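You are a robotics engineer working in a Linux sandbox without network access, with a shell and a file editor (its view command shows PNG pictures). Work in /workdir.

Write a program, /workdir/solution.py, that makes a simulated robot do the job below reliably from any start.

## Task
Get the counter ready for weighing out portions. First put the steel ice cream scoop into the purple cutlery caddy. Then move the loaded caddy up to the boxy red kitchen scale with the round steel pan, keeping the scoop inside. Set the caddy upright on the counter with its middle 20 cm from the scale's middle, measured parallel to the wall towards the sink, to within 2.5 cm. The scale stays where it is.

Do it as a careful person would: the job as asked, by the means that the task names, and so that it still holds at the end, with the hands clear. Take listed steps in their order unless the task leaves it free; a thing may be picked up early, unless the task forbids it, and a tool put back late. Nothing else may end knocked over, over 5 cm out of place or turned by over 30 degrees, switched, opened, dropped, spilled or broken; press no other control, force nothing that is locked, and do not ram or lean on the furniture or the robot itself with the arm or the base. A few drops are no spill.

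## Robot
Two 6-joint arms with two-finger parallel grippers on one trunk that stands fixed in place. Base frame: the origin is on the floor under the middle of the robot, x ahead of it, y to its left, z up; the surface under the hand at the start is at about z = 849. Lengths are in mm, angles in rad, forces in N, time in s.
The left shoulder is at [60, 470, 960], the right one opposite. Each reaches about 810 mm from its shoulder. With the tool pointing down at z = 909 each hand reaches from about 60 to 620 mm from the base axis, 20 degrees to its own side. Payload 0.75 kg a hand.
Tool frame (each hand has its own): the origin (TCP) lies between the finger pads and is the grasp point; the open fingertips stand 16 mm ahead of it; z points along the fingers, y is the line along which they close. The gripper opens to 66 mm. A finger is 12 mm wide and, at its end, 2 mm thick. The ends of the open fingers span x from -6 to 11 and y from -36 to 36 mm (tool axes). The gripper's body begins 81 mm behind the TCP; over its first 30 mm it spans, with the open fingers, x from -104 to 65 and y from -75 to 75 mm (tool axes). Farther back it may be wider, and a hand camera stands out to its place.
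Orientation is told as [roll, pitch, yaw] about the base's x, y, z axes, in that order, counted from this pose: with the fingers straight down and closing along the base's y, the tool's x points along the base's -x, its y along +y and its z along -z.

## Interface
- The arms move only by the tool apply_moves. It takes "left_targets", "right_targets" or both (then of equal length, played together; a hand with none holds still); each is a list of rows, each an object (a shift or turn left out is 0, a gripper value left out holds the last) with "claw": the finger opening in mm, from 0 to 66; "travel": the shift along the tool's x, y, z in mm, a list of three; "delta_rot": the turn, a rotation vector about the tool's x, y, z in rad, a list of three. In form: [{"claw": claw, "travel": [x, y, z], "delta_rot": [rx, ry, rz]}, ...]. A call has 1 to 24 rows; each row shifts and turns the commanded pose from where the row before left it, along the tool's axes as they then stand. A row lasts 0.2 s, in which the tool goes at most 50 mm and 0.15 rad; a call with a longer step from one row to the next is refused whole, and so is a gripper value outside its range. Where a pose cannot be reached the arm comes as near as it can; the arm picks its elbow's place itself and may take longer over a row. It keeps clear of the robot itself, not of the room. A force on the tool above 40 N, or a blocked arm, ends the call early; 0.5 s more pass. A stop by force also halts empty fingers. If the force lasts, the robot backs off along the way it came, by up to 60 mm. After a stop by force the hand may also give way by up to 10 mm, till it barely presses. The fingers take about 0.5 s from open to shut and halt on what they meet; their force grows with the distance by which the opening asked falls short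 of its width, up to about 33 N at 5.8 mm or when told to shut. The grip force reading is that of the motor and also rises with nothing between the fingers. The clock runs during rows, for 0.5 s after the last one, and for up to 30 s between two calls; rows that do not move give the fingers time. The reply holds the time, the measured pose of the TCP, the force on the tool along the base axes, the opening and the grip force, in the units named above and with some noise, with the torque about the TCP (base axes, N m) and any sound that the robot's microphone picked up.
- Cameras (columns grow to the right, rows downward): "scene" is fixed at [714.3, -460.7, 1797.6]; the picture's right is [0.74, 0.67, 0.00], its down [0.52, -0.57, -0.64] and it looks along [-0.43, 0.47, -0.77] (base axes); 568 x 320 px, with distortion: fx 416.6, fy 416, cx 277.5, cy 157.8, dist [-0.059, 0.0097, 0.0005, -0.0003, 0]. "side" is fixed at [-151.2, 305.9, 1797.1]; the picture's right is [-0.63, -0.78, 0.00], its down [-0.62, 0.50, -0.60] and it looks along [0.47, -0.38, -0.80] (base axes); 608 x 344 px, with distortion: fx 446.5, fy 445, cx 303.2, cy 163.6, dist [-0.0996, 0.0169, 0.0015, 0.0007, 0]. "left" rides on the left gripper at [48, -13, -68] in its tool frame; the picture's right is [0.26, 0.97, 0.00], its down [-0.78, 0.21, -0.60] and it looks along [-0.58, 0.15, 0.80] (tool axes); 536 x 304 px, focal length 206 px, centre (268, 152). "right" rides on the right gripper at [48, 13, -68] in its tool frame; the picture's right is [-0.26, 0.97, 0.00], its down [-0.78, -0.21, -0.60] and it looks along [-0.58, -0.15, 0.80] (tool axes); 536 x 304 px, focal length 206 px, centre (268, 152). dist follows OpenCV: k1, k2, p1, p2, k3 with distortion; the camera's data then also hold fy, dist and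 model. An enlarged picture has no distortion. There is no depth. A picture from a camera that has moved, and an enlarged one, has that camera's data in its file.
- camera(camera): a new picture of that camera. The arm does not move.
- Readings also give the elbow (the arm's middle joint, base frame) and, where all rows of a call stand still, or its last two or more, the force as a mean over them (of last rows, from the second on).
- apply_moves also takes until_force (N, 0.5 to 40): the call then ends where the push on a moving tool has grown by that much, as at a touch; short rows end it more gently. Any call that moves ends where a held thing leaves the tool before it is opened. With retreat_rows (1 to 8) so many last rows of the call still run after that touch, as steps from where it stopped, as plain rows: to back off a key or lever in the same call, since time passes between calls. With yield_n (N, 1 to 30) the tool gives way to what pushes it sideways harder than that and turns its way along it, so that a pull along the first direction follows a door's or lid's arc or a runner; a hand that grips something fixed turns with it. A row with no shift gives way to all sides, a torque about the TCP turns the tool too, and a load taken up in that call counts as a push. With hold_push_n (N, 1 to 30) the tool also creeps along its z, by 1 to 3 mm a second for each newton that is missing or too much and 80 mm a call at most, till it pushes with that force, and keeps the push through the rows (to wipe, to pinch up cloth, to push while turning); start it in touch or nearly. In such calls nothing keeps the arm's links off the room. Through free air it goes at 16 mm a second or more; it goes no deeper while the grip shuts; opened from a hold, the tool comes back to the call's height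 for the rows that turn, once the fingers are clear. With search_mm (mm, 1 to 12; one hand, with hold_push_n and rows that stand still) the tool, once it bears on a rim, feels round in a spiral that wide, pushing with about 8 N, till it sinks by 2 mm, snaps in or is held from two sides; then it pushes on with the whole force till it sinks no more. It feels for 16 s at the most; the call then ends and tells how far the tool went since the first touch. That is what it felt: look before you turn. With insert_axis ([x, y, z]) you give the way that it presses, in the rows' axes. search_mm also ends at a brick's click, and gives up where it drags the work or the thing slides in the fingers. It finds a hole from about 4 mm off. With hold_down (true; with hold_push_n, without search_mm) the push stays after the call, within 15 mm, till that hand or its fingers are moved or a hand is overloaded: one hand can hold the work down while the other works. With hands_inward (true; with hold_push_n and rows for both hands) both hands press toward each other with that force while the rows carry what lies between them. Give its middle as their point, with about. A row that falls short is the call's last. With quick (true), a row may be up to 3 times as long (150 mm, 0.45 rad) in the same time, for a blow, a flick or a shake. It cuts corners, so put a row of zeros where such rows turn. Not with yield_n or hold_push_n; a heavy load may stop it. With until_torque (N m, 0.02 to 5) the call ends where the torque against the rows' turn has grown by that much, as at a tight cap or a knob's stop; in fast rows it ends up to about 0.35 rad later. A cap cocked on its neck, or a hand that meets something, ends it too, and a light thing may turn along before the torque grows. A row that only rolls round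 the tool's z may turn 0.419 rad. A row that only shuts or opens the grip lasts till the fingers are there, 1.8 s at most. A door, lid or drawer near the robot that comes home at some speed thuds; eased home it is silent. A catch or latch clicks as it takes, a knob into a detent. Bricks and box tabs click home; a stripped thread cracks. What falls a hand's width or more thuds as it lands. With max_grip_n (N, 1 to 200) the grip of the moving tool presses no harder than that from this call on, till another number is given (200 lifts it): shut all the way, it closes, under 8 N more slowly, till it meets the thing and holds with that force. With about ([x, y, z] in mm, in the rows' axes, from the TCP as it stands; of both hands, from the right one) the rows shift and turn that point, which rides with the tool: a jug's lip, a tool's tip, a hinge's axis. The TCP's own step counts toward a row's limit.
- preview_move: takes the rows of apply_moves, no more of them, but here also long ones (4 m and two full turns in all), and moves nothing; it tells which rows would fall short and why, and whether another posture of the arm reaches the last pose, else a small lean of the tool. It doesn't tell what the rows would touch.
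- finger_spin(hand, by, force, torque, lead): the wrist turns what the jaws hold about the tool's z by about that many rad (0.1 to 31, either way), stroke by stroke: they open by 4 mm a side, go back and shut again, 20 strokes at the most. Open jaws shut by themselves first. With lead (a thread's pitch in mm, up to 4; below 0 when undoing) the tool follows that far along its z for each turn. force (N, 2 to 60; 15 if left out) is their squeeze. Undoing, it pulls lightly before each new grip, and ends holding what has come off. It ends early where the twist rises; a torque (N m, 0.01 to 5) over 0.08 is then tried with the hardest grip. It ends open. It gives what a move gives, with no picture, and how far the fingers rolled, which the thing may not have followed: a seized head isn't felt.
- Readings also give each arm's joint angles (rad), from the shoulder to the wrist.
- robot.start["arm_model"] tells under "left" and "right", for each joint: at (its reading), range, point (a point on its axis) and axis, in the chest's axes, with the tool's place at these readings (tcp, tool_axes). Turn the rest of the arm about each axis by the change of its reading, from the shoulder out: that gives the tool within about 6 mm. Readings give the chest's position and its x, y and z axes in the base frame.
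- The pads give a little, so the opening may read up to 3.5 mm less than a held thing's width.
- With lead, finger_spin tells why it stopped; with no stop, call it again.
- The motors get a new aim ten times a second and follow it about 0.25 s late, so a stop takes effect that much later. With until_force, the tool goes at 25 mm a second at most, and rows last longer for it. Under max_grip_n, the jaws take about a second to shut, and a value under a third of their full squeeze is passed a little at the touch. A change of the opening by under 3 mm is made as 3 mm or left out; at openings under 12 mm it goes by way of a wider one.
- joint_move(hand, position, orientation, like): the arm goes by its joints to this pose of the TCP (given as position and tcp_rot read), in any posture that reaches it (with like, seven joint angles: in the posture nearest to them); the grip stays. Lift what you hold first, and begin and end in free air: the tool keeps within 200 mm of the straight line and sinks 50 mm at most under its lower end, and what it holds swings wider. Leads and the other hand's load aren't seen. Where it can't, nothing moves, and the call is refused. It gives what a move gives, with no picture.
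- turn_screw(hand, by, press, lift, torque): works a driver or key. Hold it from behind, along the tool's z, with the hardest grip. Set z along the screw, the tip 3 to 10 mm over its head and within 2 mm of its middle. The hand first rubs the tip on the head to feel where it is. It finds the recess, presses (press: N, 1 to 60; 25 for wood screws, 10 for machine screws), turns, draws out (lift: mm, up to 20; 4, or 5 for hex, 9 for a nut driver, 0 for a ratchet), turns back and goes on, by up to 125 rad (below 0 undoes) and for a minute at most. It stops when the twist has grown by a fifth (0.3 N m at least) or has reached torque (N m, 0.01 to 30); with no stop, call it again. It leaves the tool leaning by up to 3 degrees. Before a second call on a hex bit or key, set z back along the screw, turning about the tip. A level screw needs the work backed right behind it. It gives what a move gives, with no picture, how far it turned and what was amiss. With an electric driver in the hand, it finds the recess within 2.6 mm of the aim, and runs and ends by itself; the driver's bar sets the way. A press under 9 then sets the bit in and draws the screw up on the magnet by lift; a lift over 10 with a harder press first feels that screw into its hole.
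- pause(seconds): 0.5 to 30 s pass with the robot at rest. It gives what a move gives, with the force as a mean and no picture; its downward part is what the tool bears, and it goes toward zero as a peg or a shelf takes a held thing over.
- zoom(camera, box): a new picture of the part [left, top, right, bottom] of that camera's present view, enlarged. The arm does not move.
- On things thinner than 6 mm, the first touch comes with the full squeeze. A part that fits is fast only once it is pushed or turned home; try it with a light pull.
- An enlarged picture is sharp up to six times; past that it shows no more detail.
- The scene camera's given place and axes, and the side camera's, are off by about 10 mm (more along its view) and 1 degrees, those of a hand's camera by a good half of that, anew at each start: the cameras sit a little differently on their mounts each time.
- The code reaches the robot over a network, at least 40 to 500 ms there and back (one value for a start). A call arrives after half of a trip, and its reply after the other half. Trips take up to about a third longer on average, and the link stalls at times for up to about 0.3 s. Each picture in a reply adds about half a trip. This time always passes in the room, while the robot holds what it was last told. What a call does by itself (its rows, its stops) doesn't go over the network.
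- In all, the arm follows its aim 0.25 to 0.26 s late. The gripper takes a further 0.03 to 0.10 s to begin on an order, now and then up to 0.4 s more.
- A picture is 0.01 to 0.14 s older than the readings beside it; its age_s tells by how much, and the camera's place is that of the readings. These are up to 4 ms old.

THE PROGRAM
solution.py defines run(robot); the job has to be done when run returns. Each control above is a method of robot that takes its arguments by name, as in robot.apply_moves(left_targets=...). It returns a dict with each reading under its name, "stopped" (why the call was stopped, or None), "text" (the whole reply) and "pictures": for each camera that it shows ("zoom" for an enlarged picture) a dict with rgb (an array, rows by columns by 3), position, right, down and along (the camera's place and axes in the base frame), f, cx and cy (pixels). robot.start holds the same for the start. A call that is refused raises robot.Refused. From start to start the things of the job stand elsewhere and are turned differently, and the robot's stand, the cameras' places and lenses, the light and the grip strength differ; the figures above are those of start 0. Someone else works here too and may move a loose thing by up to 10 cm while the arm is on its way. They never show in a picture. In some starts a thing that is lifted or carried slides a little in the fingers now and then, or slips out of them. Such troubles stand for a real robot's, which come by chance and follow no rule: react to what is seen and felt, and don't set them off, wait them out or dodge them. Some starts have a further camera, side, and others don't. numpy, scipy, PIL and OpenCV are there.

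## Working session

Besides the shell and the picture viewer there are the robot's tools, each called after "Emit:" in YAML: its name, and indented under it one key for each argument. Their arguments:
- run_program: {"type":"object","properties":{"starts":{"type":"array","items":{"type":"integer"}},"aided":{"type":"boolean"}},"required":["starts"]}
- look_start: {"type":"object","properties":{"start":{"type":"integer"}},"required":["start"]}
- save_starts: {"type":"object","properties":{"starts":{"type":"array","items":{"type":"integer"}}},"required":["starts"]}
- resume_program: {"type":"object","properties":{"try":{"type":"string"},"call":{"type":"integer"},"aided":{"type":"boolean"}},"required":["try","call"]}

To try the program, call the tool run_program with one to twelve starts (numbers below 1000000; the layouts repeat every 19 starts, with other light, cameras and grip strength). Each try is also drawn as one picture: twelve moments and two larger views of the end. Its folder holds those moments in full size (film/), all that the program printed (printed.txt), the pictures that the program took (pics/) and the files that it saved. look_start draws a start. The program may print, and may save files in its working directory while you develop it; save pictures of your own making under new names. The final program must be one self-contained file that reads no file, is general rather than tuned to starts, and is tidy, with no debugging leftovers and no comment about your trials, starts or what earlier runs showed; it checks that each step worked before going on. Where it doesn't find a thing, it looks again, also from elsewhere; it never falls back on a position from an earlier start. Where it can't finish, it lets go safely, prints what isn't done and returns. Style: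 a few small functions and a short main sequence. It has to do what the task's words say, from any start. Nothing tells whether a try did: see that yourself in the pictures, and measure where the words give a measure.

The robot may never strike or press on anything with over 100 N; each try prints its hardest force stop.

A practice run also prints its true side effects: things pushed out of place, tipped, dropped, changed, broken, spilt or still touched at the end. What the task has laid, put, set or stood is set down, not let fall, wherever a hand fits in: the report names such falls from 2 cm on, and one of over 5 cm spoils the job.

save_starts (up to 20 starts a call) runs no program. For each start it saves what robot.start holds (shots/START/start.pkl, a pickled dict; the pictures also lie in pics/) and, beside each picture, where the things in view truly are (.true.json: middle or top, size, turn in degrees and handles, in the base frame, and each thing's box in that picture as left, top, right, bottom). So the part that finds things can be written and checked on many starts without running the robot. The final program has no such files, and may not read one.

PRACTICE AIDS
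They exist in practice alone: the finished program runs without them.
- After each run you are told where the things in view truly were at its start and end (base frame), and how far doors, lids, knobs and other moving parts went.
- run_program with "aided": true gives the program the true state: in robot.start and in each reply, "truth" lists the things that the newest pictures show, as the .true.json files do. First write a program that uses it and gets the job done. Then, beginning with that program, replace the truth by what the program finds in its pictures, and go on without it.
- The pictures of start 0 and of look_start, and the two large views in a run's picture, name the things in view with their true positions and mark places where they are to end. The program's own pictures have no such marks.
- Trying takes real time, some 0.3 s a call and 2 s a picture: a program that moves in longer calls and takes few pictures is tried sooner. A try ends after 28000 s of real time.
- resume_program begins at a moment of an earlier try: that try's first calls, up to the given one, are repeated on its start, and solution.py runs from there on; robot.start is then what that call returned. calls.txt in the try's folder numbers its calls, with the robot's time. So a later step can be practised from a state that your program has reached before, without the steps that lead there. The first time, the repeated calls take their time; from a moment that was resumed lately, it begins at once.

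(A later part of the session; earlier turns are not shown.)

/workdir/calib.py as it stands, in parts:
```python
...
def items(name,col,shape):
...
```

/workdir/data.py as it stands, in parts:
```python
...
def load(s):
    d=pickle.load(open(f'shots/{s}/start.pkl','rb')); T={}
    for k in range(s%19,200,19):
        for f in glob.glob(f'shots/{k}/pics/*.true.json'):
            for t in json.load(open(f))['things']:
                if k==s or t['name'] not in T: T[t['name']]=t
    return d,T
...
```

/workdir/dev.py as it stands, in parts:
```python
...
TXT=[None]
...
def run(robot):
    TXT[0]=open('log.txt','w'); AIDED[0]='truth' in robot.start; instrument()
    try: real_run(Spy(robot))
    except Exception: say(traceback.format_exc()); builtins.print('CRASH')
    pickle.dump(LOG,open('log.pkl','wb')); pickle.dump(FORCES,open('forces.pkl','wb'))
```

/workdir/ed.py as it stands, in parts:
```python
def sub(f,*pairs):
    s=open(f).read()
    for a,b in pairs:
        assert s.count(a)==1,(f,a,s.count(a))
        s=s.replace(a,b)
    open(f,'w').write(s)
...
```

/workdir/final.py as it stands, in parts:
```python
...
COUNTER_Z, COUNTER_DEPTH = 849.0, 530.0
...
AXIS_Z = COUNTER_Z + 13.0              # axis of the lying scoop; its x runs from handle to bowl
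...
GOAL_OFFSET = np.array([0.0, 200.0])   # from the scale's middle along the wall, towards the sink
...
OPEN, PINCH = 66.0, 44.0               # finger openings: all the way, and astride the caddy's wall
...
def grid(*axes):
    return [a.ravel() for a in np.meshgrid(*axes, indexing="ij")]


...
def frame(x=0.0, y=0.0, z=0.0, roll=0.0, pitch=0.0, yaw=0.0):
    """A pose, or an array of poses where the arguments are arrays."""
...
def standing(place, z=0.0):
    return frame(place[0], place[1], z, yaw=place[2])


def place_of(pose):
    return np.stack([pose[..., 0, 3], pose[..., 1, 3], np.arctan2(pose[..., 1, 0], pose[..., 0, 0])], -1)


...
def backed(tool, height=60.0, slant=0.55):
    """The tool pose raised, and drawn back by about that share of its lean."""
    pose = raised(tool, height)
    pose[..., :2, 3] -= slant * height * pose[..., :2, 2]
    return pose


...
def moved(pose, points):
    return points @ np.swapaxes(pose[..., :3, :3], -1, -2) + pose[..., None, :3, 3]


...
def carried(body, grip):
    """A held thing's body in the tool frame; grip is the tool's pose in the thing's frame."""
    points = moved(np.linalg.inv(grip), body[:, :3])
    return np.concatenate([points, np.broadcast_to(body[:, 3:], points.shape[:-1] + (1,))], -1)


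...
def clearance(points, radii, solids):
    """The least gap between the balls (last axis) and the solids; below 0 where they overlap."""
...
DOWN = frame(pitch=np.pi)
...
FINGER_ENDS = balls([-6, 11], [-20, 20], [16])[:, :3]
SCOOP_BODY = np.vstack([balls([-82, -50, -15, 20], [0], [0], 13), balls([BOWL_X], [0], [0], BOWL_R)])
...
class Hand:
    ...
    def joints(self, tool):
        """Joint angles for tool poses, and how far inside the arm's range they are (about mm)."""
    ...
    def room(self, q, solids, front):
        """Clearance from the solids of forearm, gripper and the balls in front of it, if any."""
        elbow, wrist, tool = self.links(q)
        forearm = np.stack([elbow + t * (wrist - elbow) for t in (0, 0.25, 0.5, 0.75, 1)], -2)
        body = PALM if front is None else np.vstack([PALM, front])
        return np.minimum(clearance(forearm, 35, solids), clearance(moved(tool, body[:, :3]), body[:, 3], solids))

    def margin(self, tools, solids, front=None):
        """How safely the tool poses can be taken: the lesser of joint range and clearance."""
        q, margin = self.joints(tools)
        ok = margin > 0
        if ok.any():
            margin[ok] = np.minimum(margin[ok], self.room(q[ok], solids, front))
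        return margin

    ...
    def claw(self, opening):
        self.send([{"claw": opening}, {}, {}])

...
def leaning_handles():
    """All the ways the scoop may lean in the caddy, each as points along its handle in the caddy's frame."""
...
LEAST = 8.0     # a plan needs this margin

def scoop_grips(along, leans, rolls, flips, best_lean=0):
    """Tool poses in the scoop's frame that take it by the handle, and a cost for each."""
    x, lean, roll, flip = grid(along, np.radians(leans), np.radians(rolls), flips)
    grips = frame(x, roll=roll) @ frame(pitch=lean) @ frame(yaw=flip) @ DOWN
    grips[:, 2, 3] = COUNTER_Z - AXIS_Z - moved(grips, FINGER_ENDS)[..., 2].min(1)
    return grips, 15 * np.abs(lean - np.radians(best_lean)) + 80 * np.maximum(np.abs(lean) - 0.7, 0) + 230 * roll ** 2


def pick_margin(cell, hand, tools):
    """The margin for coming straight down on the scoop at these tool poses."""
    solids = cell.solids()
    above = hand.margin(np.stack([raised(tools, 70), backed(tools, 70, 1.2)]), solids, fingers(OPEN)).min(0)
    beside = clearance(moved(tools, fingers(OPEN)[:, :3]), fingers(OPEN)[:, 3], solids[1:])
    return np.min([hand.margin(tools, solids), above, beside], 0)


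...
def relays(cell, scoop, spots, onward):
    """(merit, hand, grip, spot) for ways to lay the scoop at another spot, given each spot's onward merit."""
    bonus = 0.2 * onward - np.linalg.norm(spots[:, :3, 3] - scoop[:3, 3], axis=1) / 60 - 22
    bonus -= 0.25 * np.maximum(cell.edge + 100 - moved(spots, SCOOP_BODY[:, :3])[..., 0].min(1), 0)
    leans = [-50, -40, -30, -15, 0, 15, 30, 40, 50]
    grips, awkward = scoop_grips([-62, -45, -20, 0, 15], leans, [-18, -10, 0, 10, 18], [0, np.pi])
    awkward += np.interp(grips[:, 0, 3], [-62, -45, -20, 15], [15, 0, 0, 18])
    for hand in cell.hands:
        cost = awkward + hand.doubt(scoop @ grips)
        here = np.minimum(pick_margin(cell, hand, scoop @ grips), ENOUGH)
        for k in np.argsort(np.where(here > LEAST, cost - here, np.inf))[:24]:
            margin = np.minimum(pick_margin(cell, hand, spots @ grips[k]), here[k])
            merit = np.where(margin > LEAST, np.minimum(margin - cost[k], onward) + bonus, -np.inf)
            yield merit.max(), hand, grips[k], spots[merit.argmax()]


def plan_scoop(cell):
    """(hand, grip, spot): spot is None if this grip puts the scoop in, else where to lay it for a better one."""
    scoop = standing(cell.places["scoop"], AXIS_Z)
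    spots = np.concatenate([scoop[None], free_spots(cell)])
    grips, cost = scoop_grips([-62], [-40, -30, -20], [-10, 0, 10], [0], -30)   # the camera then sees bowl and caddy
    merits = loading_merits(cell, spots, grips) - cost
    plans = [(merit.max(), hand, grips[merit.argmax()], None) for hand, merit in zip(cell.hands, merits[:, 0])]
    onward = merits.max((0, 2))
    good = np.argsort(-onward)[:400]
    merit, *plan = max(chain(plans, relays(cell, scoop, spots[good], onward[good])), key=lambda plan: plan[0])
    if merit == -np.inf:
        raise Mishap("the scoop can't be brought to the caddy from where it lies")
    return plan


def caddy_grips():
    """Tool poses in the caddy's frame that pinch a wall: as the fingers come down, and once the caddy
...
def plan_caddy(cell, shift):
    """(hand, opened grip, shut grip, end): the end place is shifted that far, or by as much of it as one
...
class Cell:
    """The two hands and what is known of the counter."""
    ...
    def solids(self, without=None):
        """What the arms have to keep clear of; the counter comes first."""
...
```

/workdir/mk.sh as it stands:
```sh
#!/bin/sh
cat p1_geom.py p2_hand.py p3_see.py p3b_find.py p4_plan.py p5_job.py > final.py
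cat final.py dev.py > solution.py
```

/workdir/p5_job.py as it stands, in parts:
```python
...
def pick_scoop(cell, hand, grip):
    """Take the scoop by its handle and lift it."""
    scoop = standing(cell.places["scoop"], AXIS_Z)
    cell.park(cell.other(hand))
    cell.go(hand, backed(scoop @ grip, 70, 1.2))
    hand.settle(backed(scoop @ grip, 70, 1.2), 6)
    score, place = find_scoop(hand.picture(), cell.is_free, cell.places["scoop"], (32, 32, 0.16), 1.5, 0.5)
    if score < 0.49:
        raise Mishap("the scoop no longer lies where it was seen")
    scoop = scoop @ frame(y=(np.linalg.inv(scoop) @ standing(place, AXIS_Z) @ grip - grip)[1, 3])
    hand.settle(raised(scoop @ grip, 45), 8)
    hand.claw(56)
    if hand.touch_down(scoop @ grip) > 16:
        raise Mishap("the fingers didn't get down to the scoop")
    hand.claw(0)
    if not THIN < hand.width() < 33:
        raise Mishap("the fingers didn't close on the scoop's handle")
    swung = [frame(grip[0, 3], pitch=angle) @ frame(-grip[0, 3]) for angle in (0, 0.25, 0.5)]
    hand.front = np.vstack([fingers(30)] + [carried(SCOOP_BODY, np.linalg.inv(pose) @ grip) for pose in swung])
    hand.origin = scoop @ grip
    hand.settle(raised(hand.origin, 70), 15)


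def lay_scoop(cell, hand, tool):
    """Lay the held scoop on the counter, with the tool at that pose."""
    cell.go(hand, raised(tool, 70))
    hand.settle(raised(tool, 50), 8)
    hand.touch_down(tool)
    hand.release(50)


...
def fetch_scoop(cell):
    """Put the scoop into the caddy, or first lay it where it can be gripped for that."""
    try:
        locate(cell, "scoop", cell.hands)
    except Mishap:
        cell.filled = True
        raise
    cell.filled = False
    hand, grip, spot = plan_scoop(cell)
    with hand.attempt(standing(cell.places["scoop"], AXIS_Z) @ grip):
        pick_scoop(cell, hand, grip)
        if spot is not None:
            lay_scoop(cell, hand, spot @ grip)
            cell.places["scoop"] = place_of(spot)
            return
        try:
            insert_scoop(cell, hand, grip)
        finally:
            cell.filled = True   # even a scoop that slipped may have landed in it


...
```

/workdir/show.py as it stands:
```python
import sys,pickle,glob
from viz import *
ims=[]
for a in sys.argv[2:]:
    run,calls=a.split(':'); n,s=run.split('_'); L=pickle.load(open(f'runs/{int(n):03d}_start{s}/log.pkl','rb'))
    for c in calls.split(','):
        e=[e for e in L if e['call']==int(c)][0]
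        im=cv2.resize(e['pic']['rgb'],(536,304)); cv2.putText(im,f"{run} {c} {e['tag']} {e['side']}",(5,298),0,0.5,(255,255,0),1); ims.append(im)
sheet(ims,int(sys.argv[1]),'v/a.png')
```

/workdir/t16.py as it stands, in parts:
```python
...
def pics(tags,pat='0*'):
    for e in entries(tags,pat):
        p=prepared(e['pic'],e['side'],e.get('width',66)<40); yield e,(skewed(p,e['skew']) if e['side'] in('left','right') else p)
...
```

```bash
cd /workdir && cat > t48.py <<'E'
import pickle,numpy as np,glob,sys,time
from final import *
class R:
    start=pickle.load(open('shots/0/start.pkl','rb'))
L=pickle.load(open('runs/028_start97/log.pkl','rb'))
e=[e for e in L if e['call']==58][0]
c=Cell(R); c.places=dict(e['places']); c.edge=e['edge']
print(c.places,c.edge)
scoop=standing(c.places['scoop'],AXIS_Z)
leans=[-60,-50,-40,-30,-15,0,15,30,40,50,60]
x,le,ro,fl=grid([-62,-45,-20,0,15],leans,[-40,-30,-25,-18,-10,0,10,18,25,30,40],[0,np.pi])
grips,aw=scoop_grips([-62,-45,-20,0,15],leans,[-40,-30,-25,-18,-10,0,10,18,25,30,40],[0,np.pi])
for h in c.hands:
    tools=scoop@grips
    m=pick_margin(c,h,tools)
    q,j=h.joints(tools)
    for k in np.argsort(-m)[:25]:
        print(h.side,x[k],le[k],ro[k],round(fl[k]),'m',round(m[k]),'joint',round(j[k]),[round(float(h.room(q[k],[s],None))) for s in c.solids()])
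E
python3 t48.py; python3 show.py 2 28_97:53,63
```

```text
{'caddy': array([ 5.54659167e+02, -3.89189423e+00,  1.29781308e-02]), 'cloth': array([ 6.47000000e+02,  5.21132596e+02, -6.88755701e-03]), 'scale': array([ 5.81497016e+02, -5.77975507e+02, -2.95336660e-02]), 'scoop': array([657.        , 188.        ,  -1.78023584])} 312.0
left 0 0 40 0 m 48 joint 62 [55, 199, 173, 69, 72, 593, 575, 54]
left -45 15 40 0 m 44 joint 56 [47, 194, 173, 50, 50, 609, 591, 69]
left -20 0 40 0 m 42 joint 67 [55, 205, 169, 53, 53, 613, 595, 73]
left 15 0 40 0 m 39 joint 57 [55, 195, 176, 82, 87, 579, 561, 39]
left -20 15 40 0 m 36 joint 48 [47, 186, 178, 75, 75, 584, 566, 45]
left -20 15 40 3 m 36 joint 48 [48, 186, 178, 38, 38, 628, 611, 88]
left -62 15 40 0 m 34 joint 61 [47, 198, 169, 34, 34, 626, 607, 86]
left 15 -15 40 0 m 33 joint 56 [48, 205, 165, 37, 59, 608, 589, 69]
left 15 0 40 3 m 32 joint 57 [55, 195, 176, 44, 44, 616, 600, 75]
left 0 15 40 3 m 29 joint 41 [48, 178, 182, 58, 58, 608, 591, 68]
left -62 30 40 0 m 25 joint 36 [33, 170, 165, 54, 54, 601, 586, 60]
left -62 30 40 3 m 25 joint 35 [35, 171, 165, 27, 27, 635, 616, 101]
left 0 15 40 0 m 25 joint 41 [47, 178, 182, 94, 94, 565, 547, 25]
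left 15 15 40 3 m 23 joint 36 [48, 171, 185, 72, 72, 594, 576, 54]
left 15 -15 30 0 m 23 joint 38 [63, 191, 147, 35, 56, 605, 585, 65]
left 0 -15 30 0 m 22 joint 41 [63, 195, 144, 22, 44, 620, 599, 80]
left -45 0 30 0 m 22 joint 42 [72, 196, 145, 29, 31, 635, 616, 94]
left -20 0 30 0 m 22 joint 37 [72, 190, 150, 50, 56, 610, 591, 70]
left -45 30 40 3 m 19 joint 29 [35, 163, 168, 43, 43, 619, 600, 85]
left 0 -15 40 0 m 19 joint 56 [48, 208, 161, 25, 44, 623, 603, 84]
left -45 30 40 0 m 18 joint 30 [33, 163, 168, 70, 70, 584, 570, 44]
left -62 15 30 0 m 18 joint 32 [63, 183, 149, 36, 36, 623, 604, 83]
left 0 0 40 3 m 18 joint 62 [55, 199, 173, 29, 29, 630, 615, 90]
left -45 0 40 0 m 17 joint 63 [55, 210, 164, 28, 28, 638, 619, 98]
left 0 0 30 0 m 17 joint 32 [72, 184, 154, 67, 75, 591, 572, 50]
right 15 60 40 0 m -95 joint -93 [-8, 61, 220, 234, 239, 299, 313, -69]
right 15 60 40 3 m -96 joint -93 [1, 62, 220, 233, 243, 299, 313, -69]
right 15 60 30 0 m -104 joint -101 [-12, 66, 218, 240, 244, 294, 307, -76]
right 15 60 30 3 m -104 joint -101 [10, 67, 218, 240, 249, 294, 307, -76]
right 15 50 40 0 m -105 joint -100 [7, 59, 232, 227, 233, 310, 323, -62]
right 15 50 40 3 m -105 joint -100 [11, 60, 232, 219, 228, 310, 322, -62]
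right 0 60 40 0 m -108 joint -105 [-8, 59, 225, 229, 235, 303, 317, -64]
right 0 60 40 3 m -108 joint -105 [1, 60, 225, 229, 239, 303, 316, -64]
right 15 60 25 0 m -109 joint -105 [-13, 69, 218, 244, 248, 291, 304, -79]
right 15 60 25 3 m -109 joint -105 [10, 69, 218, 244, 252, 291, 304, -79]
right 15 60 18 0 m -115 joint -112 [-15, 72, 220, 249, 252, 287, 300, -84]
right 15 50 30 0 m -116 joint -110 [6, 66, 229, 235, 240, 304, 315, -70]
right 15 60 18 3 m -116 joint -112 [9, 72, 220, 250, 256, 287, 300, -84]
right 15 50 30 3 m -116 joint -110 [20, 66, 229, 227, 236, 304, 315, -70]
right 0 60 30 0 m -116 joint -113 [-12, 64, 223, 235, 240, 297, 311, -70]
right 0 60 30 3 m -117 joint -113 [10, 65, 223, 235, 244, 297, 311, -70]
right 0 50 40 0 m -117 joint -113 [7, 57, 237, 223, 229, 314, 326, -57]
right 0 50 40 3 m -118 joint -113 [11, 58, 237, 215, 225, 314, 326, -57]
right 15 40 40 0 m -120 joint -114 [18, 57, 246, 226, 232, 322, 332, -57]
right 15 40 40 3 m -121 joint -114 [20, 58, 246, 209, 219, 322, 332, -61]
right 0 60 25 0 m -121 joint -117 [-13, 66, 223, 238, 243, 295, 308, -74]
right 0 60 25 3 m -121 joint -117 [10, 67, 223, 239, 248, 295, 308, -74]
right 15 50 25 0 m -122 joint -115 [5, 69, 229, 239, 244, 300, 311, -74]
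right 15 50 25 3 m -122 joint -116 [20, 70, 229, 231, 240, 300, 311, -74]
right 15 60 10 0 m -123 joint -120 [-16, 75, 223, 255, 258, 282, 296, -84]
```

View /workdir/v/a.png

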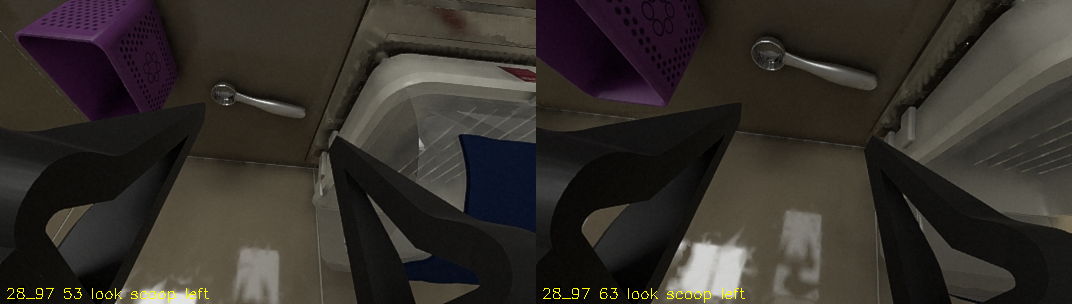

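```bash
cd /workdir && nproc && ls shots | head -50 | tr '\n' ' '; cat data.py | head -40; python3 - <<'E'
import glob,re
# mover displacements seen in aided logs
import pickle,numpy as np
for d in sorted(glob.glob('runs/02[0-8]*')):
    try: L=pickle.load(open(d+'/log.pkl','rb'))
    except: continue
    S=[(e['call'],e['T']['ice cream scoop']) for e in L if 'ice cream scoop' in e['T']]
    if not S: continue
    txt=open(d+'/log.txt').read()
    m=re.search(r'(\d+) pick_scoop . claw 0 .*S\[(-?\d+),(-?\d+),(\d+)\] y(-?\d+)',txt)
    if m:
        a=S[0][1]; p=np.array([int(m[2]),int(m[3])]); dd=p-a['centre'][:2]
        if np.linalg.norm(dd)>25: print(d[5:],a['centre'][:2],dd,round(np.linalg.norm(dd)),a['yaw'],m[5])
E
```

```text
2
0 1 10 11 12 13 14 15 16 17 18 19 2 20 21 22 23 24 25 26 27 28 29 3 30 31 32 33 34 35 36 37 4 5 6 7 8 9 import pickle, json, glob, os, numpy as np
def load(s):
    d=pickle.load(open(f'shots/{s}/start.pkl','rb')); T={}
    for k in range(s%19,200,19):
        for f in glob.glob(f'shots/{k}/pics/*.true.json'):
            for t in json.load(open(f))['things']:
                if k==s or t['name'] not in T: T[t['name']]=t
    return d,T
def starts(): return sorted(int(x) for x in os.listdir('shots'))
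024_start57 [374.0, 267.0] [-17. -77.] 79 11.0 28
024_start60 [307.0, 122.0] [ 24. -52.] 57 117.0 115
024_start62 [481.0, 103.0] [-48. -61.] 78 134.0 111
024_start72 [596.0, 120.0] [-59. -75.] 95 125.0 111
025_start72 [596.0, 120.0] [26. 63.] 68 125.0 140
026_start76 [374.0, 267.0] [27. 40.] 48 11.0 10
026_start78 [566.0, 213.0] [-91. -36.] 98 -79.0 -58
026_start79 [307.0, 122.0] [ 39. -63.] 74 117.0 113
026_start86 [539.0, 79.0] [ 58. -59.] 83 -179.0 169
027_start95 [374.0, 267.0] [ 61. -18.] 64 11.0 14
028_start104 [399.0, 144.0] [ 63. -27.] 69 -11.0 -11
028_start105 [539.0, 79.0] [ 59. -23.] 63 -179.0 -177
028_start96 [494.0, 235.0] [42. 28.] 50 -148.0 -148
028_start97 [566.0, 213.0] [ 84. -29.] 89 -79.0 -103
028_start98 [307.0, 122.0] [ 13. -80.] 81 117.0 115
```

```bash
cd /workdir && cat > t49.py <<'E'
import pickle,numpy as np,glob,sys,time,importlib
M=importlib.import_module(sys.argv[1]); globals().update(vars(M))
class R:
    start=pickle.load(open('shots/0/start.pkl','rb'))
def layouts():
    out={}
    for d in sorted(glob.glob('runs/02[4-8]*')):
        s=int(d.split('start')[1])%19
        L=pickle.load(open(d+'/log.pkl','rb'))
        e=[e for e in L if 'scoop' in e['places'] and 'cloth' in e['places']]
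        if e and s not in out:
            T=L[0]['T'].get('ice cream scoop') or e[0]['T']['ice cream scoop']
            p=dict(e[0]['places']); p['scoop']=np.array([*T['centre'][:2],np.radians(T['yaw'])]); out[s]=(p,e[0]['edge'])
    return out
try: LAY=pickle.load(open('lay.pkl','rb'))
except: LAY=layouts(); pickle.dump(LAY,open('lay.pkl','wb'))
leans=[-50,-40,-30,-15,0,15,30,40,50]
grips,aw=scoop_grips([-62,-45,-20,0,15],leans,[-18,-10,0,10,18],[0,np.pi])
def twisted(g,a):
    out=frame(g[:,0,3],yaw=a)@frame(-g[:,0,3])@g
    return out
rng=np.random.default_rng(0); tot=np.zeros(5)
for s,(p,edge) in sorted(LAY.items()):
    c=Cell(R); c.places=dict(p); c.edge=edge; n=np.zeros(5)
    for i in range(60):
        a=rng.uniform(0,7); r=rng.uniform(45,100)
        pl=p['scoop']+[r*np.cos(a)+5,r*np.sin(a),rng.uniform(-.45,.45)]
        sc=standing(pl,AXIS_Z); body=moved(sc,SCOOP_BODY[:,:3])
        if clearance(body,SCOOP_BODY[:,3],c.solids()[2:])<10 or body[:,0].min()<edge: continue
        n[0]+=1
        best=-999
        for j,tw in enumerate((0,20,35)):
            best=max([best]+[pick_margin(c,h,sc@twisted(grips,np.radians(t))).max() for h in c.hands for t in {tw,-tw}])
            if best>LEAST: break
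            n[1+j]+=1
        else: print('   ',s,np.round(pl*[1,1,57.3]),round(best),round(clearance(body,SCOOP_BODY[:,3],c.solids()[2:])))
    print(s,np.round(p['scoop']*[1,1,57.3]),edge,n); tot+=n
print(tot)
E
time python3 t49.py final
```

```text
0 [374. 267.  11.] 254.0 [44.  0.  0.  0.  0.]
1 [ 494.  235. -148.] 258.0 [58.  0.  0.  0.  0.]
2 [566. 213. -79.] 308.0 [34.  4.  2.  0.  0.]
3 [307. 122. 117.] 258.0 [38.  0.  0.  0.  0.]
4 [619. 123. 145.] 366.0 [58.  3.  0.  0.  0.]
5 [481. 103. 134.] 362.0 [59.  0.  0.  0.  0.]
6 [413. 169.  83.] 314.0 [43.  0.  0.  0.  0.]
7 [481. 211. 112.] 310.0 [44.  0.  0.  0.  0.]
8 [ 575.  197. -117.] 358.0 [51.  9.  0.  0.  0.]
9 [399. 144. -11.] 272.0 [49.  0.  0.  0.  0.]
10 [ 539.   79. -179.] 258.0 [60.  1.  0.  0.  0.]
11 [497. 236. -39.] 312.0 [49.  0.  0.  0.  0.]
12 [552. 139. -43.] 358.0 [60.  0.  0.  0.  0.]
13 [519.  23. 130.] 302.0 [58.  0.  0.  0.  0.]
14 [516. 155. -30.] 304.0 [60.  0.  0.  0.  0.]
15 [596. 120. 125.] 318.0 [60.  3.  0.  0.  0.]
16 [ 474.  124. -164.] 352.0 [46.  0.  0.  0.  0.]
17 [421.  21. -86.] 310.0 [50.  0.  0.  0.  0.]
18 [451. 206. 113.] 308.0 [60.  0.  0.  0.  0.]
[981.  20.   2.   0.   0.]
real	0m26.643s
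user	0m26.580s
sys	0m0.210s
```

```bash
cd /workdir && cat probe.py | head -40; sed -n 36,56p runs/028_start97/calls.txt; ls runs | tr '\n' ' ' | cut -c1-3000; cat ed.py
```

```text
import numpy as np, cv2
def run(robot):
    r=robot.camera(camera='scene'); s=robot.start
    print(s['left_position'],s['left_tcp_rot'],s['left_contact_force'],s['left_width'])
    for t in r['truth']:
        if 'caddy' in t['name'] or 'scoop' in t['name']: print(t['name'],t['centre'],t['yaw'],t['tilt'],t.get('handles'))
    robot.zoom(camera='scene',box=[170,70,370,220])
36 56.9 s apply_moves
37 58.9 s apply_moves
38 60.6 s apply_moves
39 62.0 s apply_moves
40 63.5 s apply_moves
41 64.8 s apply_moves
42 66.4 s apply_moves
43 68.1 s apply_moves
44 69.3 s joint_move
45 73.8 s apply_moves
46 74.8 s joint_move
47 78.0 s apply_moves
48 78.2 s camera
49 79.6 s joint_move
50 82.7 s apply_moves
51 83.7 s joint_move
52 86.8 s apply_moves
53 87.0 s camera
54 90.1 s joint_move
55 93.2 s apply_moves
56 94.1 s joint_move
002_start0 003_start13 003_start18 003_start7 004_start1 006_start0 006_start4 007_start0 008_start0 008_start1 008_start14 008_start17 008_start6 008_start8 009_start0 009_start1 010_start2 010_start3 010_start4 010_start5 010_start6 010_start7 011_start0 012_start2 012_start3 012_start5 012_start6 013_start10 013_start11 013_start12 013_start6 013_start8 013_start9 014_start13 014_start14 014_start15 014_start16 014_start17 014_start18 015_start16 016_start19 016_start20 016_start21 016_start22 016_start23 016_start24 016_start26 016_start33 017_start21 017_start23 017_start25 017_start27 017_start28 017_start29 017_start30 017_start31 017_start32 017_start34 018_start38 018_start39 018_start40 018_start41 018_start42 018_start43 018_start44 018_start45 018_start46 018_start47 018_start48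 018_start49 019_start38 019_start39 019_start44 019_start50 019_start51 019_start52 019_start53 019_start54 019_start55 019_start56 020_start50 021_start50 022_start50 023_start50 024_start57 024_start58 024_start59 024_start60 024_start61 024_start62 024_start63 024_start64 024_start69 024_start72 025_start62 025_start65 025_start66 025_start67 025_start68 025_start70 025_start71 025_start72 025_start73 025_start74 025_start75 026_start66 026_start76 026_start77 026_start78 026_start79 026_start80 026_start81 026_start82 026_start83 026_start84 026_start85 026_start86 027_start83 027_start87 027_start88 027_start89 027_start90 027_start91 027_start92 027_start93 027_start94 027_start95 028_start100 028_start101 028_start102 028_start103 028_start104 028_start105 028_start106 028_start107 028_start96 028_start97 028_start98 028_start99 
def sub(f,*pairs):
    s=open(f).read()
    for a,b in pairs:
        assert s.count(a)==1,(f,a,s.count(a))
        s=s.replace(a,b)
    open(f,'w').write(s)
def between(f,a,b):
    s=open(f).read(); i=s.index(a); return s[i:s.index(b,i) if b else None]
```

```bash
cd /workdir && cp final.py old/final_b.py && python3 - <<'E'
from ed import sub
sub('p4_plan.py',
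('''def scoop_grips(along, leans, rolls, flips, best_lean=0):
    """Tool poses in the scoop's frame that take it by the handle, and a cost for each."""
    x, lean, roll, flip = grid(along, np.radians(leans), np.radians(rolls), flips)
    grips = frame(x, roll=roll) @ frame(pitch=lean) @ frame(yaw=flip) @ DOWN
    grips[:, 2, 3] = COUNTER_Z - AXIS_Z - moved(grips, FINGER_ENDS)[..., 2].min(1)
    return grips, 15 * np.abs(lean - np.radians(best_lean)) + 80 * np.maximum(np.abs(lean) - 0.7, 0) + 230 * roll ** 2
''','''def scoop_grips(along, leans, rolls, flips=(0,), twists=(0,), best_lean=0):
    """Tool poses in the scoop's frame that take it by the handle, and a cost for each."""
    x, lean, roll, flip, twist = grid(along, *map(np.radians, (leans, rolls, flips, twists)))
    grips = frame(x, roll=roll, yaw=twist) @ frame(pitch=lean) @ frame(yaw=flip) @ DOWN
    grips[:, 2, 3] = COUNTER_Z - AXIS_Z - moved(grips, FINGER_ENDS)[..., 2].min(1)
    cost = 15 * np.abs(lean - np.radians(best_lean)) + 80 * np.maximum(np.abs(lean) - 0.7, 0)
    return grips, cost + 230 * roll ** 2 + 110 * np.abs(twist)


def in_line(grip):
    """The grip once the closing fingers have turned the scoop into line with them."""
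    return frame(grip[0, 3], yaw=np.arctan(grip[0, 1] / grip[1, 1])) @ frame(-grip[0, 3]) @ grip
'''),
('''    leans = [-50, -40, -30, -15, 0, 15, 30, 40, 50]
    grips, awkward = scoop_grips([-62, -45, -20, 0, 15], leans, [-18, -10, 0, 10, 18], [0, np.pi])
''','''    leans, twists = [-50, -40, -30, -15, 0, 15, 30, 40, 50], [-35, -20, 0, 20, 35]
    grips, awkward = scoop_grips([-62, -45, -20, 0, 15], leans, [-18, -10, 0, 10, 18], [0, 180], twists)
'''),
("pick_margin(cell, hand, spots @ grips[k])","pick_margin(cell, hand, spots @ in_line(grips[k]))"),
("scoop_grips([-62], [-40, -30, -20], [-10, 0, 10], [0], -30)   # the camera then sees bowl and caddy","scoop_grips([-62], [-40, -30, -20], [-10, 0, 10], best_lean=-30)   # the camera then sees the bowl"),
)
sub('p5_job.py',
("    hand.claw(56)\n","    hand.claw(56 if np.allclose(grip, in_line(grip)) else OPEN)\n"),
("carried(SCOOP_BODY, np.linalg.inv(pose) @ grip) for pose in swung])","carried(SCOOP_BODY, pose @ in_line(grip)) for pose in swung])"),
("swung = [frame(grip[0, 3], pitch=angle) @","swung = [frame(grip[0, 3], pitch=-angle) @"),
("lay_scoop(cell, hand, spot @ grip)","lay_scoop(cell, hand, spot @ in_line(grip))"),
)
sub('dev.py',
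('''    TXT[0]=open('log.txt','w');''','''    if not {'left','right'}<=set(robot.start.get('pictures',{})) or 'arm_model' not in robot.start:
        st=dict(robot.start); pics={}
        for c in('scene','left','right'): r=robot.camera(camera=c); pics.update(r['pictures'])
        st.update(r); st['pictures']=pics; st.setdefault('arm_model',pickle.load(open('/workdir/shots/0/start.pkl','rb'))['arm_model'] if 'arm_model' not in st else 0); robot.start=st
    TXT[0]=open('log.txt','w');'''))
E
./mk.sh; awk 'length>120' final.py; cat > t50.py <<'E'
import pickle,numpy as np,glob,sys,time
sys.path.insert(0,'old')
import final as N, final_b as O
from final import *
class R:
    start=pickle.load(open('shots/0/start.pkl','rb'))
LAY=pickle.load(open('lay.pkl','rb'))
def desc(M,p,edge):
    c=M.Cell(R); c.places=dict(p); c.edge=edge; t=time.time()
    try: h,g,s=M.plan_scoop(c)
    except M.Mishap: return None
    return h.side[0],round(g[0,3]),np.round(g[:3,2],2).tolist(),'tw',round(np.degrees(np.arctan(-g[0,1]/g[1,1]))),None if s is None else np.round(place_of(s)*[1,1,57.3]).tolist(),round(time.time()-t,1)
for s,(p,edge) in sorted(LAY.items()):
    a,b=desc(O,p,edge),desc(N,p,edge)
    print(s,'same' if a[:-1]==b[:-1] else a,b)
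p,edge=LAY[2]
for pl in([657,188,-1.78],[665,190,-1.7],[640,200,-1.78],[620,200,-1.78]):
    p=dict(p,scoop=np.array(pl,float)); print(pl,desc(O,p,edge),desc(N,p,edge))
E
python3 t50.py
```

```text
0 same ('l', -62, [0.34, 0.0, -0.94], 'tw', 0, None, 1.6)
1 same ('l', -45, [0.0, 0.0, -1.0], 'tw', 0, [508.0, 220.0, 40.0], 1.7)
2 same ('l', -20, [0.0, 0.17, -0.98], 'tw', 0, [528.0, 223.0, 0.0], 1.3)
3 same ('r', -62, [0.5, 0.0, -0.87], 'tw', 0, None, 1.5)
4 same ('l', -20, [-0.64, 0.0, -0.77], 'tw', 0, [496.0, 88.0, 80.0], 0.9)
5 same ('l', -20, [-0.26, 0.0, -0.97], 'tw', 0, [462.0, 106.0, 80.0], 0.9)
6 same ('l', -62, [0.34, -0.16, -0.93], 'tw', 0, None, 1.1)
7 same ('l', -45, [0.0, 0.0, -1.0], 'tw', 0, [500.0, 202.0, 20.0], 1.2)
8 same ('l', -20, [-0.26, 0.17, -0.95], 'tw', 0, [458.0, 117.0, 80.0], 1.0)
9 same ('l', -62, [0.5, 0.0, -0.87], 'tw', 0, None, 1.8)
10 same ('l', -20, [-0.5, 0.15, -0.85], 'tw', 0, [358.0, 147.0, -80.0], 1.4)
11 same ('l', -62, [0.34, 0.16, -0.93], 'tw', 0, None, 1.5)
12 same ('l', -62, [0.5, 0.0, -0.87], 'tw', 0, None, 1.5)
13 same ('l', -20, [-0.64, 0.0, -0.77], 'tw', 0, [462.0, 113.0, 60.0], 1.1)
14 same ('l', -62, [0.5, 0.0, -0.87], 'tw', 0, None, 1.4)
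15 same ('l', -20, [-0.64, 0.0, -0.77], 'tw', 0, [448.0, 116.0, 60.0], 1.3)
16 same ('l', -20, [-0.26, 0.0, -0.97], 'tw', 0, [512.0, 219.0, 60.0], 1.2)
17 same ('l', -62, [0.5, 0.0, -0.87], 'tw', 0, None, 1.3)
18 ('l', -45, [-0.0, 0.0, -1.0], 'tw', 0, [468.0, 204.0, -60.0], 1.1) ('l', -20, [-0.0, 0.0, -1.0], 'tw', 0, [468.0, 204.0, -60.0], 1.3)
[657, 188, -1.78] None ('l', -45, [-0.39, 0.56, -0.73], 'tw', -35, [408.0, 163.0, -80.0], 1.2)
[665, 190, -1.7] None ('l', -45, [-0.39, 0.56, -0.73], 'tw', -35, [438.0, 223.0, -60.0], 1.2)
[640, 200, -1.78] None ('l', -45, [-0.14, 0.37, -0.92], 'tw', -20, [498.0, 163.0, -40.0], 1.3)
[620, 200, -1.78] ('l', -20, [0.0, 0.31, -0.95], 'tw', 0, [528.0, 193.0, -20.0], 1.2) ('l', -20, [0.0, 0.31, -0.95], 'tw', 0, [528.0, 193.0, -20.0], 1.3)
```

Emit:
resume_program:
  try: "028_start97"
  call: 47
  aided: true

```text
start 97: the program ran to its end; ended at 365 s after 172 calls; force stops 0; side effects: none; picture: runs/029_start97/film.png
truly, at the start (base frame, mm): ice cream scoop middle [566.0, 213.0, 862.0], turned -79.0 degrees; purple cutlery caddy middle [555.0, -14.0, 915.0], turned 0.0 degrees
truly, at the end (base frame, mm): ice cream scoop middle [578.0, -373.0, 926.0], turned -62.0 degrees; purple cutlery caddy middle [573.0, -380.0, 915.0], turned -45.0 degrees; tiled counter top [590.0, -550.0, 850.0], turned 0.0 degrees; drainer cover middle [589.0, 528.0, 1071.0], turned to -0.0 degrees (shut 0.0, open 112.0); scale pan middle [572.0, -577.0, 1047.0], slid to -0.0 (shut -2.0, open 16.0); blue dish cloth middle [639.0, 518.0, 1112.0], its own corners [[509.0, 378.0, 1038.0], [795.0, 378.0, 1127.0], [795.0, 655.0, 1125.0], [510.0, 654.0, 1042.0]], 86% lying open
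truly, parts that move: scale pan slides from -2 (shut) to 16 (open) mm: -0 at the start, -0 to -0 on the way, -0 at the end; drainer cover turns from 0 (shut) to 112 (open) degrees: -0 at the start, -0 to -0 on the way, -0 at the end; hot water pot lid turns from 0 (shut) to 80 (open) degrees: -0 at the start, -0 to -0 on the way, -0 at the end; scale needle turns from 0 (shut) to 350 (open) degrees: 0 at the start, 0 to 0 on the way, 0 at the end
```

```bash
cd /workdir && cut -c1-150 runs/029_start97/log.txt | head -70
```

```text
10 survey edge 322.0 ('caddy',('e',[0,7,0])) ('cloth',('e',[18,-2,-1])) ('scale',('e',[10,9,0]))
15 look scale right scale (('e',[10,-3,-1]),'sh0.63 c14')
18 look caddy right caddy (('e',[3,3,-1]),'sh0.98 c15')
21 over scoop left scoop 0.51 ('e',[17,-18,1])
24 look scoop left scoop 0.57 ('e',[13,2,1])
plan left [-45,0,9] [-0.39,0.56,-0.73] x [-1,0,1] [[452,0.5],[228.8,-0.9]]
28 pick_scoop left scoop 0.64 ('e',[-4,0,1])
34 pick_scoop touch -2
35 pick_scoop l claw 0 w25.3 [658,234,869] lag-6 S[630,200,862] y-140 t17 C[555,-14,915] y0 t0
45 lay_scoop touch -3
46 lay_scoop l claw 50 w50.2 [430,268,866] lag-2 S[455,228,862] y-63 t1 C[555,-14,915] y0 t0
55 look caddy right caddy (('e',[-4,6,0]),'sh0.97 c6')
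60 look scoop left scoop 0.69 ('e',[9,-7,-1])
plan left [-62,0,10] [0.64,0.13,-0.75] x [-1,0,-1] None
64 pick_scoop left scoop 0.59 ('e',[6,16,2])
66 pick_scoop l claw 56 w56.0 [437,280,922] lag-5 S[455,228,862] y-63 t1 C[555,-14,915] y0 t0
71 pick_scoop touch 3
72 pick_scoop l claw 0 w26.9 [444,276,874] lag-2 S[458,228,862] y-64 t2 C[555,-14,915] y0 t0
81 aim_scoop left held 0.52 swing 1 ('bowl-caddy',[-3,8])
81 aim_scoop left caddy (('e',[-4,1,-4]),'sh0.64 c7')
88 insert_scoop touch -12
89 insert_scoop l claw 45 w45.0 [526,16,984] lag-6 S[553,-17,924] y-24 t133 C[553,-20,915] y1 t0
101 look caddy right caddy (('e',[-2,7,-1]),'sh0.97 c6')
101 look caddy right caddy (('e',[-2,7,-1]),'sh0.97 c6')
101 look caddy right handle 0.71 [487,24,986]
104 scoop_is_in_caddy right caddy (('e',[-1,10,0]),'sh0.97 c6')
104 scoop_is_in_caddy right handle 0.57 [491,9,990]
104 in caddy True [-63,24,987] ('herr',[-10,3,5],'S[552,-17,924] y-25 t133 C[552,-20,915] y1 t0')
110 way_to_goal right pair [22,-356] c15 ('true',[20,-357])
plan right [-10,-44,957] [0.48,0.14,-0.87] x [1,0,0] twisted [22,-356,-45]
121 move_caddy right caddy (('e',[-4,2,0]),'sh0.89 c7')
122 move_caddy r claw 44 w44.0 [525,-58,1016] lag-11 S[552,-17,924] y-25 t133 C[552,-20,915] y1 t0
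130 move_caddy r claw 0 w2.1 [539,-61,961] lag-6 S[537,-11,926] y1 t129 C[541,-19,915] y17 t0
148 move_caddy touch 2
149 move_caddy r claw 36 w36.2 [531,-399,958] lag-21 S[578,-373,926] y-62 t129 C[573,-380,915] y-45 t0
158 look caddy right caddy (('e',[1,4,-1]),'sh0.98 c7')
158 look caddy right caddy (('e',[1,4,-1]),'sh0.98 c7')
158 look caddy right handle 0.91 [544,-310,994]
161 scoop_is_in_caddy right caddy (('e',[1,5,-1]),'sh0.97 c6')
161 scoop_is_in_caddy right handle 0.66 [544,-309,994]
161 in caddy True [-69,24,994] ('herr',[-7,11,8],'S[578,-373,926] y-62 t129 C[573,-380,915] y-45 t0')
164 way_to_goal right pair [1,3] c16 ('true',[-1,3])
167 way_to_goal right pair [2,4] c14 ('true',[-1,3])
169 PRINT Done: the scoop is in the caddy,and the caddy stands by the scale.
```

View /workdir/runs/029_start97/film.png

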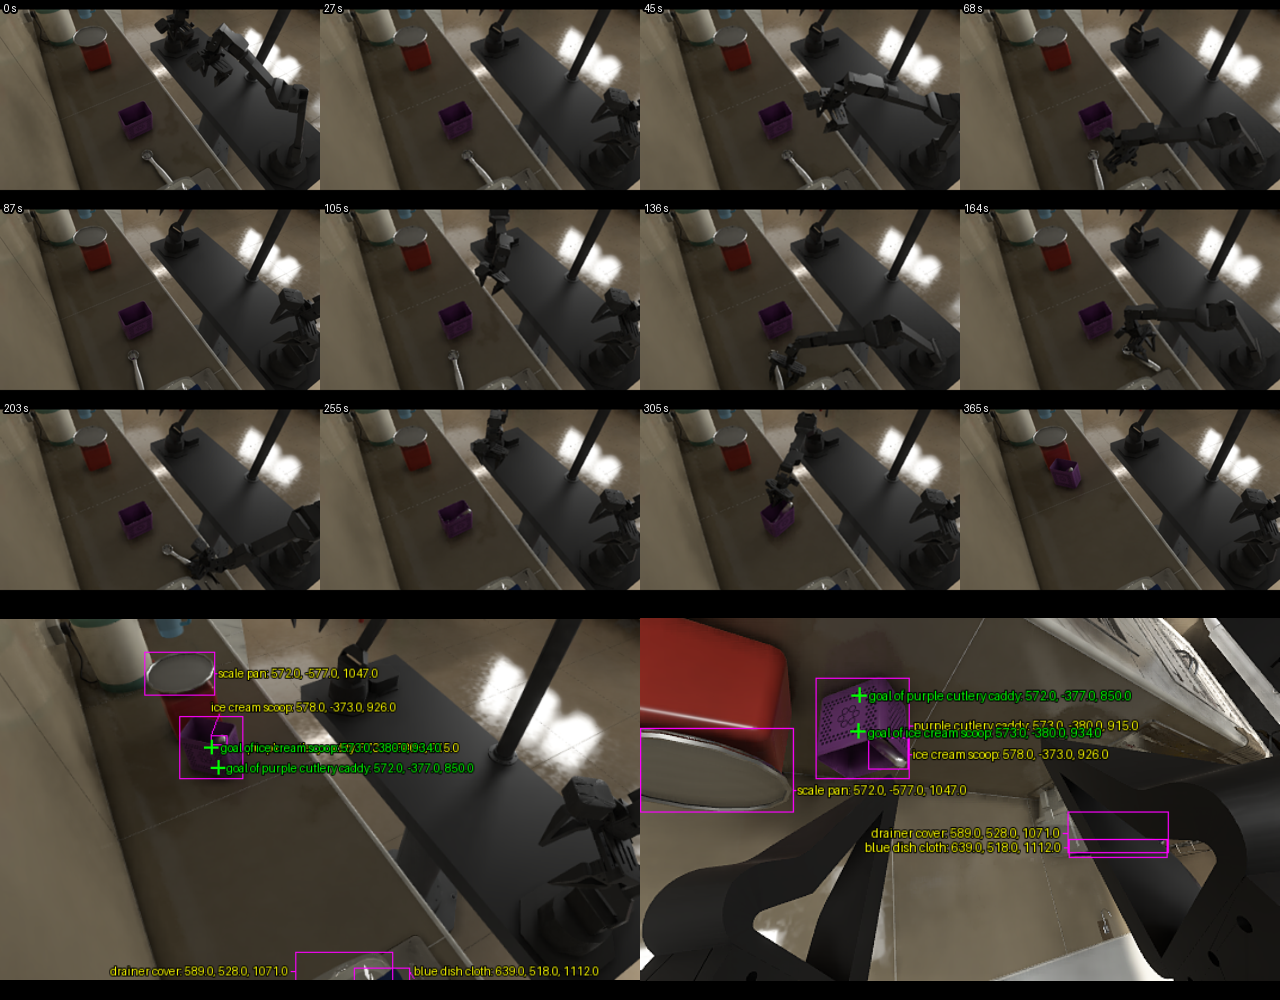

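```bash
cd /workdir && cat > t51.py <<'E'
import pickle,numpy as np,glob,sys,time
from final import *
class R:
    start=pickle.load(open('shots/0/start.pkl','rb'))
LAY=pickle.load(open('lay.pkl','rb'))
rng=np.random.default_rng(int(sys.argv[1])); tot=np.zeros(3)
for s,(p,edge) in sorted(LAY.items()):
    n=np.zeros(3)
    for i in range(6):
        c=Cell(R); c.places=dict(p); c.edge=edge
        a=i*np.pi/3+int(sys.argv[1])*np.pi/6; r=rng.uniform(70,100)
        pl=p['caddy']+[r*np.cos(a),r*np.sin(a),rng.uniform(-.45,.45)]
        c.places['caddy']=pl
        body=moved(standing(p['scoop'],AXIS_Z),SCOOP_BODY[:,:3])
        if clearance(body,SCOOP_BODY[:,3],c.solids()[-1:])<5 or pl[0]<edge+20: continue
        n[0]+=1
        try: plan_scoop(c)
        except Mishap: n[1]+=1; print('   scoop',s,np.round(pl*[1,1,57.3]),round(float(clearance(body,SCOOP_BODY[:,3],c.solids()[-1:]))))
        H=leaning_handles(); c.filled=True; c.handle=H[rng.integers(len(H))]
        try: plan_caddy(c,(p['scale']-pl)[:2]+GOAL_OFFSET)
        except Mishap: n[2]+=1; print('   caddy',s,np.round(pl*[1,1,57.3]))
    tot+=n
print(tot)
E
(python3 t51.py 0 > v/o0.txt & python3 t51.py 1 > v/o1.txt; wait); cat v/o0.txt v/o1.txt; python3 -c "
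import pickle,numpy as np
for s,(p,e) in sorted(pickle.load(open('lay.pkl','rb')).items()): print(s,np.round(p['caddy']*[1,1,57.3]),e,end=' | ')"
```

```text
   caddy 2 [631. -17.  10.]
   caddy 2 [582.  54. -18.]
   caddy 4 [631. -86. -21.]
   caddy 5 [ 570. -243.   22.]
   caddy 6 [643.  58.  22.]
   caddy 8 [ 573. -114.   -4.]
   caddy 14 [ 525. -265.   -1.]
[98.  0.  7.]
   caddy 2 [627.  33.   2.]
   caddy 3 [622. -30.   1.]
   caddy 4 [ 666. -110.  -11.]
   caddy 4 [ 667. -194.   21.]
   caddy 5 [ 524. -259.  -22.]
   caddy 5 [ 606. -212.  -17.]
   caddy 6 [623.  17.  19.]
   caddy 14 [ 477. -253.  -16.]
   caddy 14 [ 555. -227.    4.]
[101.   0.   9.]
0 [320.  35.   0.] 254.0 | 1 [522. -50.   0.] 258.0 | 2 [541. -17.   1.] 308.0 | 3 [540. -77.   0.] 258.0 | 4 [ 593. -152.    0.] 366.0 | 5 [ 524. -164.    0.] 362.0 | 6 [551.  58.   0.] 314.0 | 7 [414. -38.   0.] 310.0 | 8 [ 533. -183.   -0.] 358.0 | 9 [318. -55.   0.] 272.0 | 10 [347. -93.  -0.] 258.0 | 11 [ 426. -124.    0.] 312.0 | 12 [422. -82.   1.] 358.0 | 13 [ 419. -157.    0.] 302.0 | 14 [ 477. -182.    0.] 304.0 | 15 [ 463. -154.   -0.] 318.0 | 16 [456. -51.   1.] 352.0 | 17 [ 503. -166.   -0.] 310.0 | 18 [454. -36.  -0.] 308.0 | 
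```

```bash
cd /workdir && cat > t52.py <<'E'
import pickle,numpy as np,glob,sys,time
from final import *
class R:
    start=pickle.load(open('shots/0/start.pkl','rb'))
LAY=pickle.load(open('lay.pkl','rb'))
cases=[(2,631,-17,10),(2,582,54,-18),(4,631,-86,-21),(5,570,-243,22),(6,643,58,22),(8,573,-114,-4),(14,525,-265,-1),(2,627,33,2),(3,622,-30,1),(4,666,-110,-11),(4,667,-194,21),(5,524,-259,-22),(5,606,-212,-17),(6,623,17,19),(14,477,-253,-16),(14,555,-227,4)]
H=leaning_handles(); rng=np.random.default_rng(0)
for s,x,y,a in cases:
    p,edge=LAY[s]; c=Cell(R); c.places=dict(p); c.edge=edge; pl=np.array([x,y,np.radians(a)]); c.places['caddy']=pl; c.filled=True
    opened,shut,aw=caddy_grips(); tools=standing(pl)@opened; c.handle=H[0]
    here=[(round(h.joints(tools)[1].max()),round(h.margin(np.stack([tools,backed(tools)]),c.solids()[:-1]).min(0).max())) for h in c.hands]
    ok=0
    for i in range(6):
        c.handle=H[rng.integers(len(H))]
        try: plan_caddy(c,(p['scale']-pl)[:2]+GOAL_OFFSET); ok+=1
        except Mishap: pass
    print(s,(x,y,a),'scale',np.round(p['scale']*[1,1,57.3]),'shift',np.round((p['scale']-pl)[:2]+GOAL_OFFSET),here,'ok',ok)
E
python3 t52.py
```

```text
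2 (631, -17, 10) scale [ 572. -587.   -1.] shift [ -59. -370.] [(-18, -18), (10, 10)] ok 0
2 (582, 54, -18) scale [ 572. -587.   -1.] shift [ -10. -441.] [(57, 27), (-23, -25)] ok 6
4 (631, -86, -21) scale [ 539. -448.    0.] shift [ -92. -162.] [(-59, -59), (38, 18)] ok 4
5 (570, -243, 22) scale [ 632. -333.   -0.] shift [ 62. 110.] [(-181, -184), (122, 18)] ok 0
6 (643, 58, 22) scale [ 475. -342.   -0.] shift [-168. -200.] [(10, 9), (-51, -51)] ok 0
8 (573, -114, -4) scale [ 560. -481.   -1.] shift [ -13. -167.] [(-40, -40), (97, 49)] ok 6
14 (525, -265, -1) scale [ 586. -328.   -0.] shift [ 61. 137.] [(-141, -141), (157, 12)] ok 0
2 (627, 33, 2) scale [ 572. -587.   -1.] shift [ -55. -420.] [(22, 10), (-19, -19)] ok 5
3 (622, -30, 1) scale [ 504. -409.    0.] shift [-118. -179.] [(-14, -14), (25, 11)] ok 6
4 (666, -110, -11) scale [ 539. -448.    0.] shift [-127. -138.] [(-97, -97), (32, 17)] ok 3
4 (667, -194, 21) scale [ 539. -448.    0.] shift [-128.  -54.] [(-188, -188), (52, 22)] ok 6
5 (524, -259, -22) scale [ 632. -333.   -0.] shift [108. 126.] [(-122, -122), (157, 37)] ok 0
5 (606, -212, -17) scale [ 632. -333.   -0.] shift [26. 79.] [(-131, -131), (103, 13)] ok 0
6 (623, 17, 19) scale [ 475. -342.   -0.] shift [-148. -159.] [(1, 0), (-9, -9)] ok 0
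14 (477, -253, -16) scale [ 586. -328.   -0.] shift [109. 125.] [(-96, -96), (175, 40)] ok 0
14 (555, -227, 4) scale [ 586. -328.   -0.] shift [31. 99.] [(-129, -129), (135, 18)] ok 0
```

```bash
cd /workdir && ./mk.sh && cp solution.py solution_dev.py && cp final.py solution.py && (python3 -m pyflakes solution.py 2>&1 | head); python3 -c "import solution"; grep -nE "truth|open\(|pickle|start [0-9]|TODO|debug" solution.py; awk 'length>120' solution.py | wc -l; wc -l solution.py
```

```text
python3.13: No module named pyflakes
0
1165 solution.py
```

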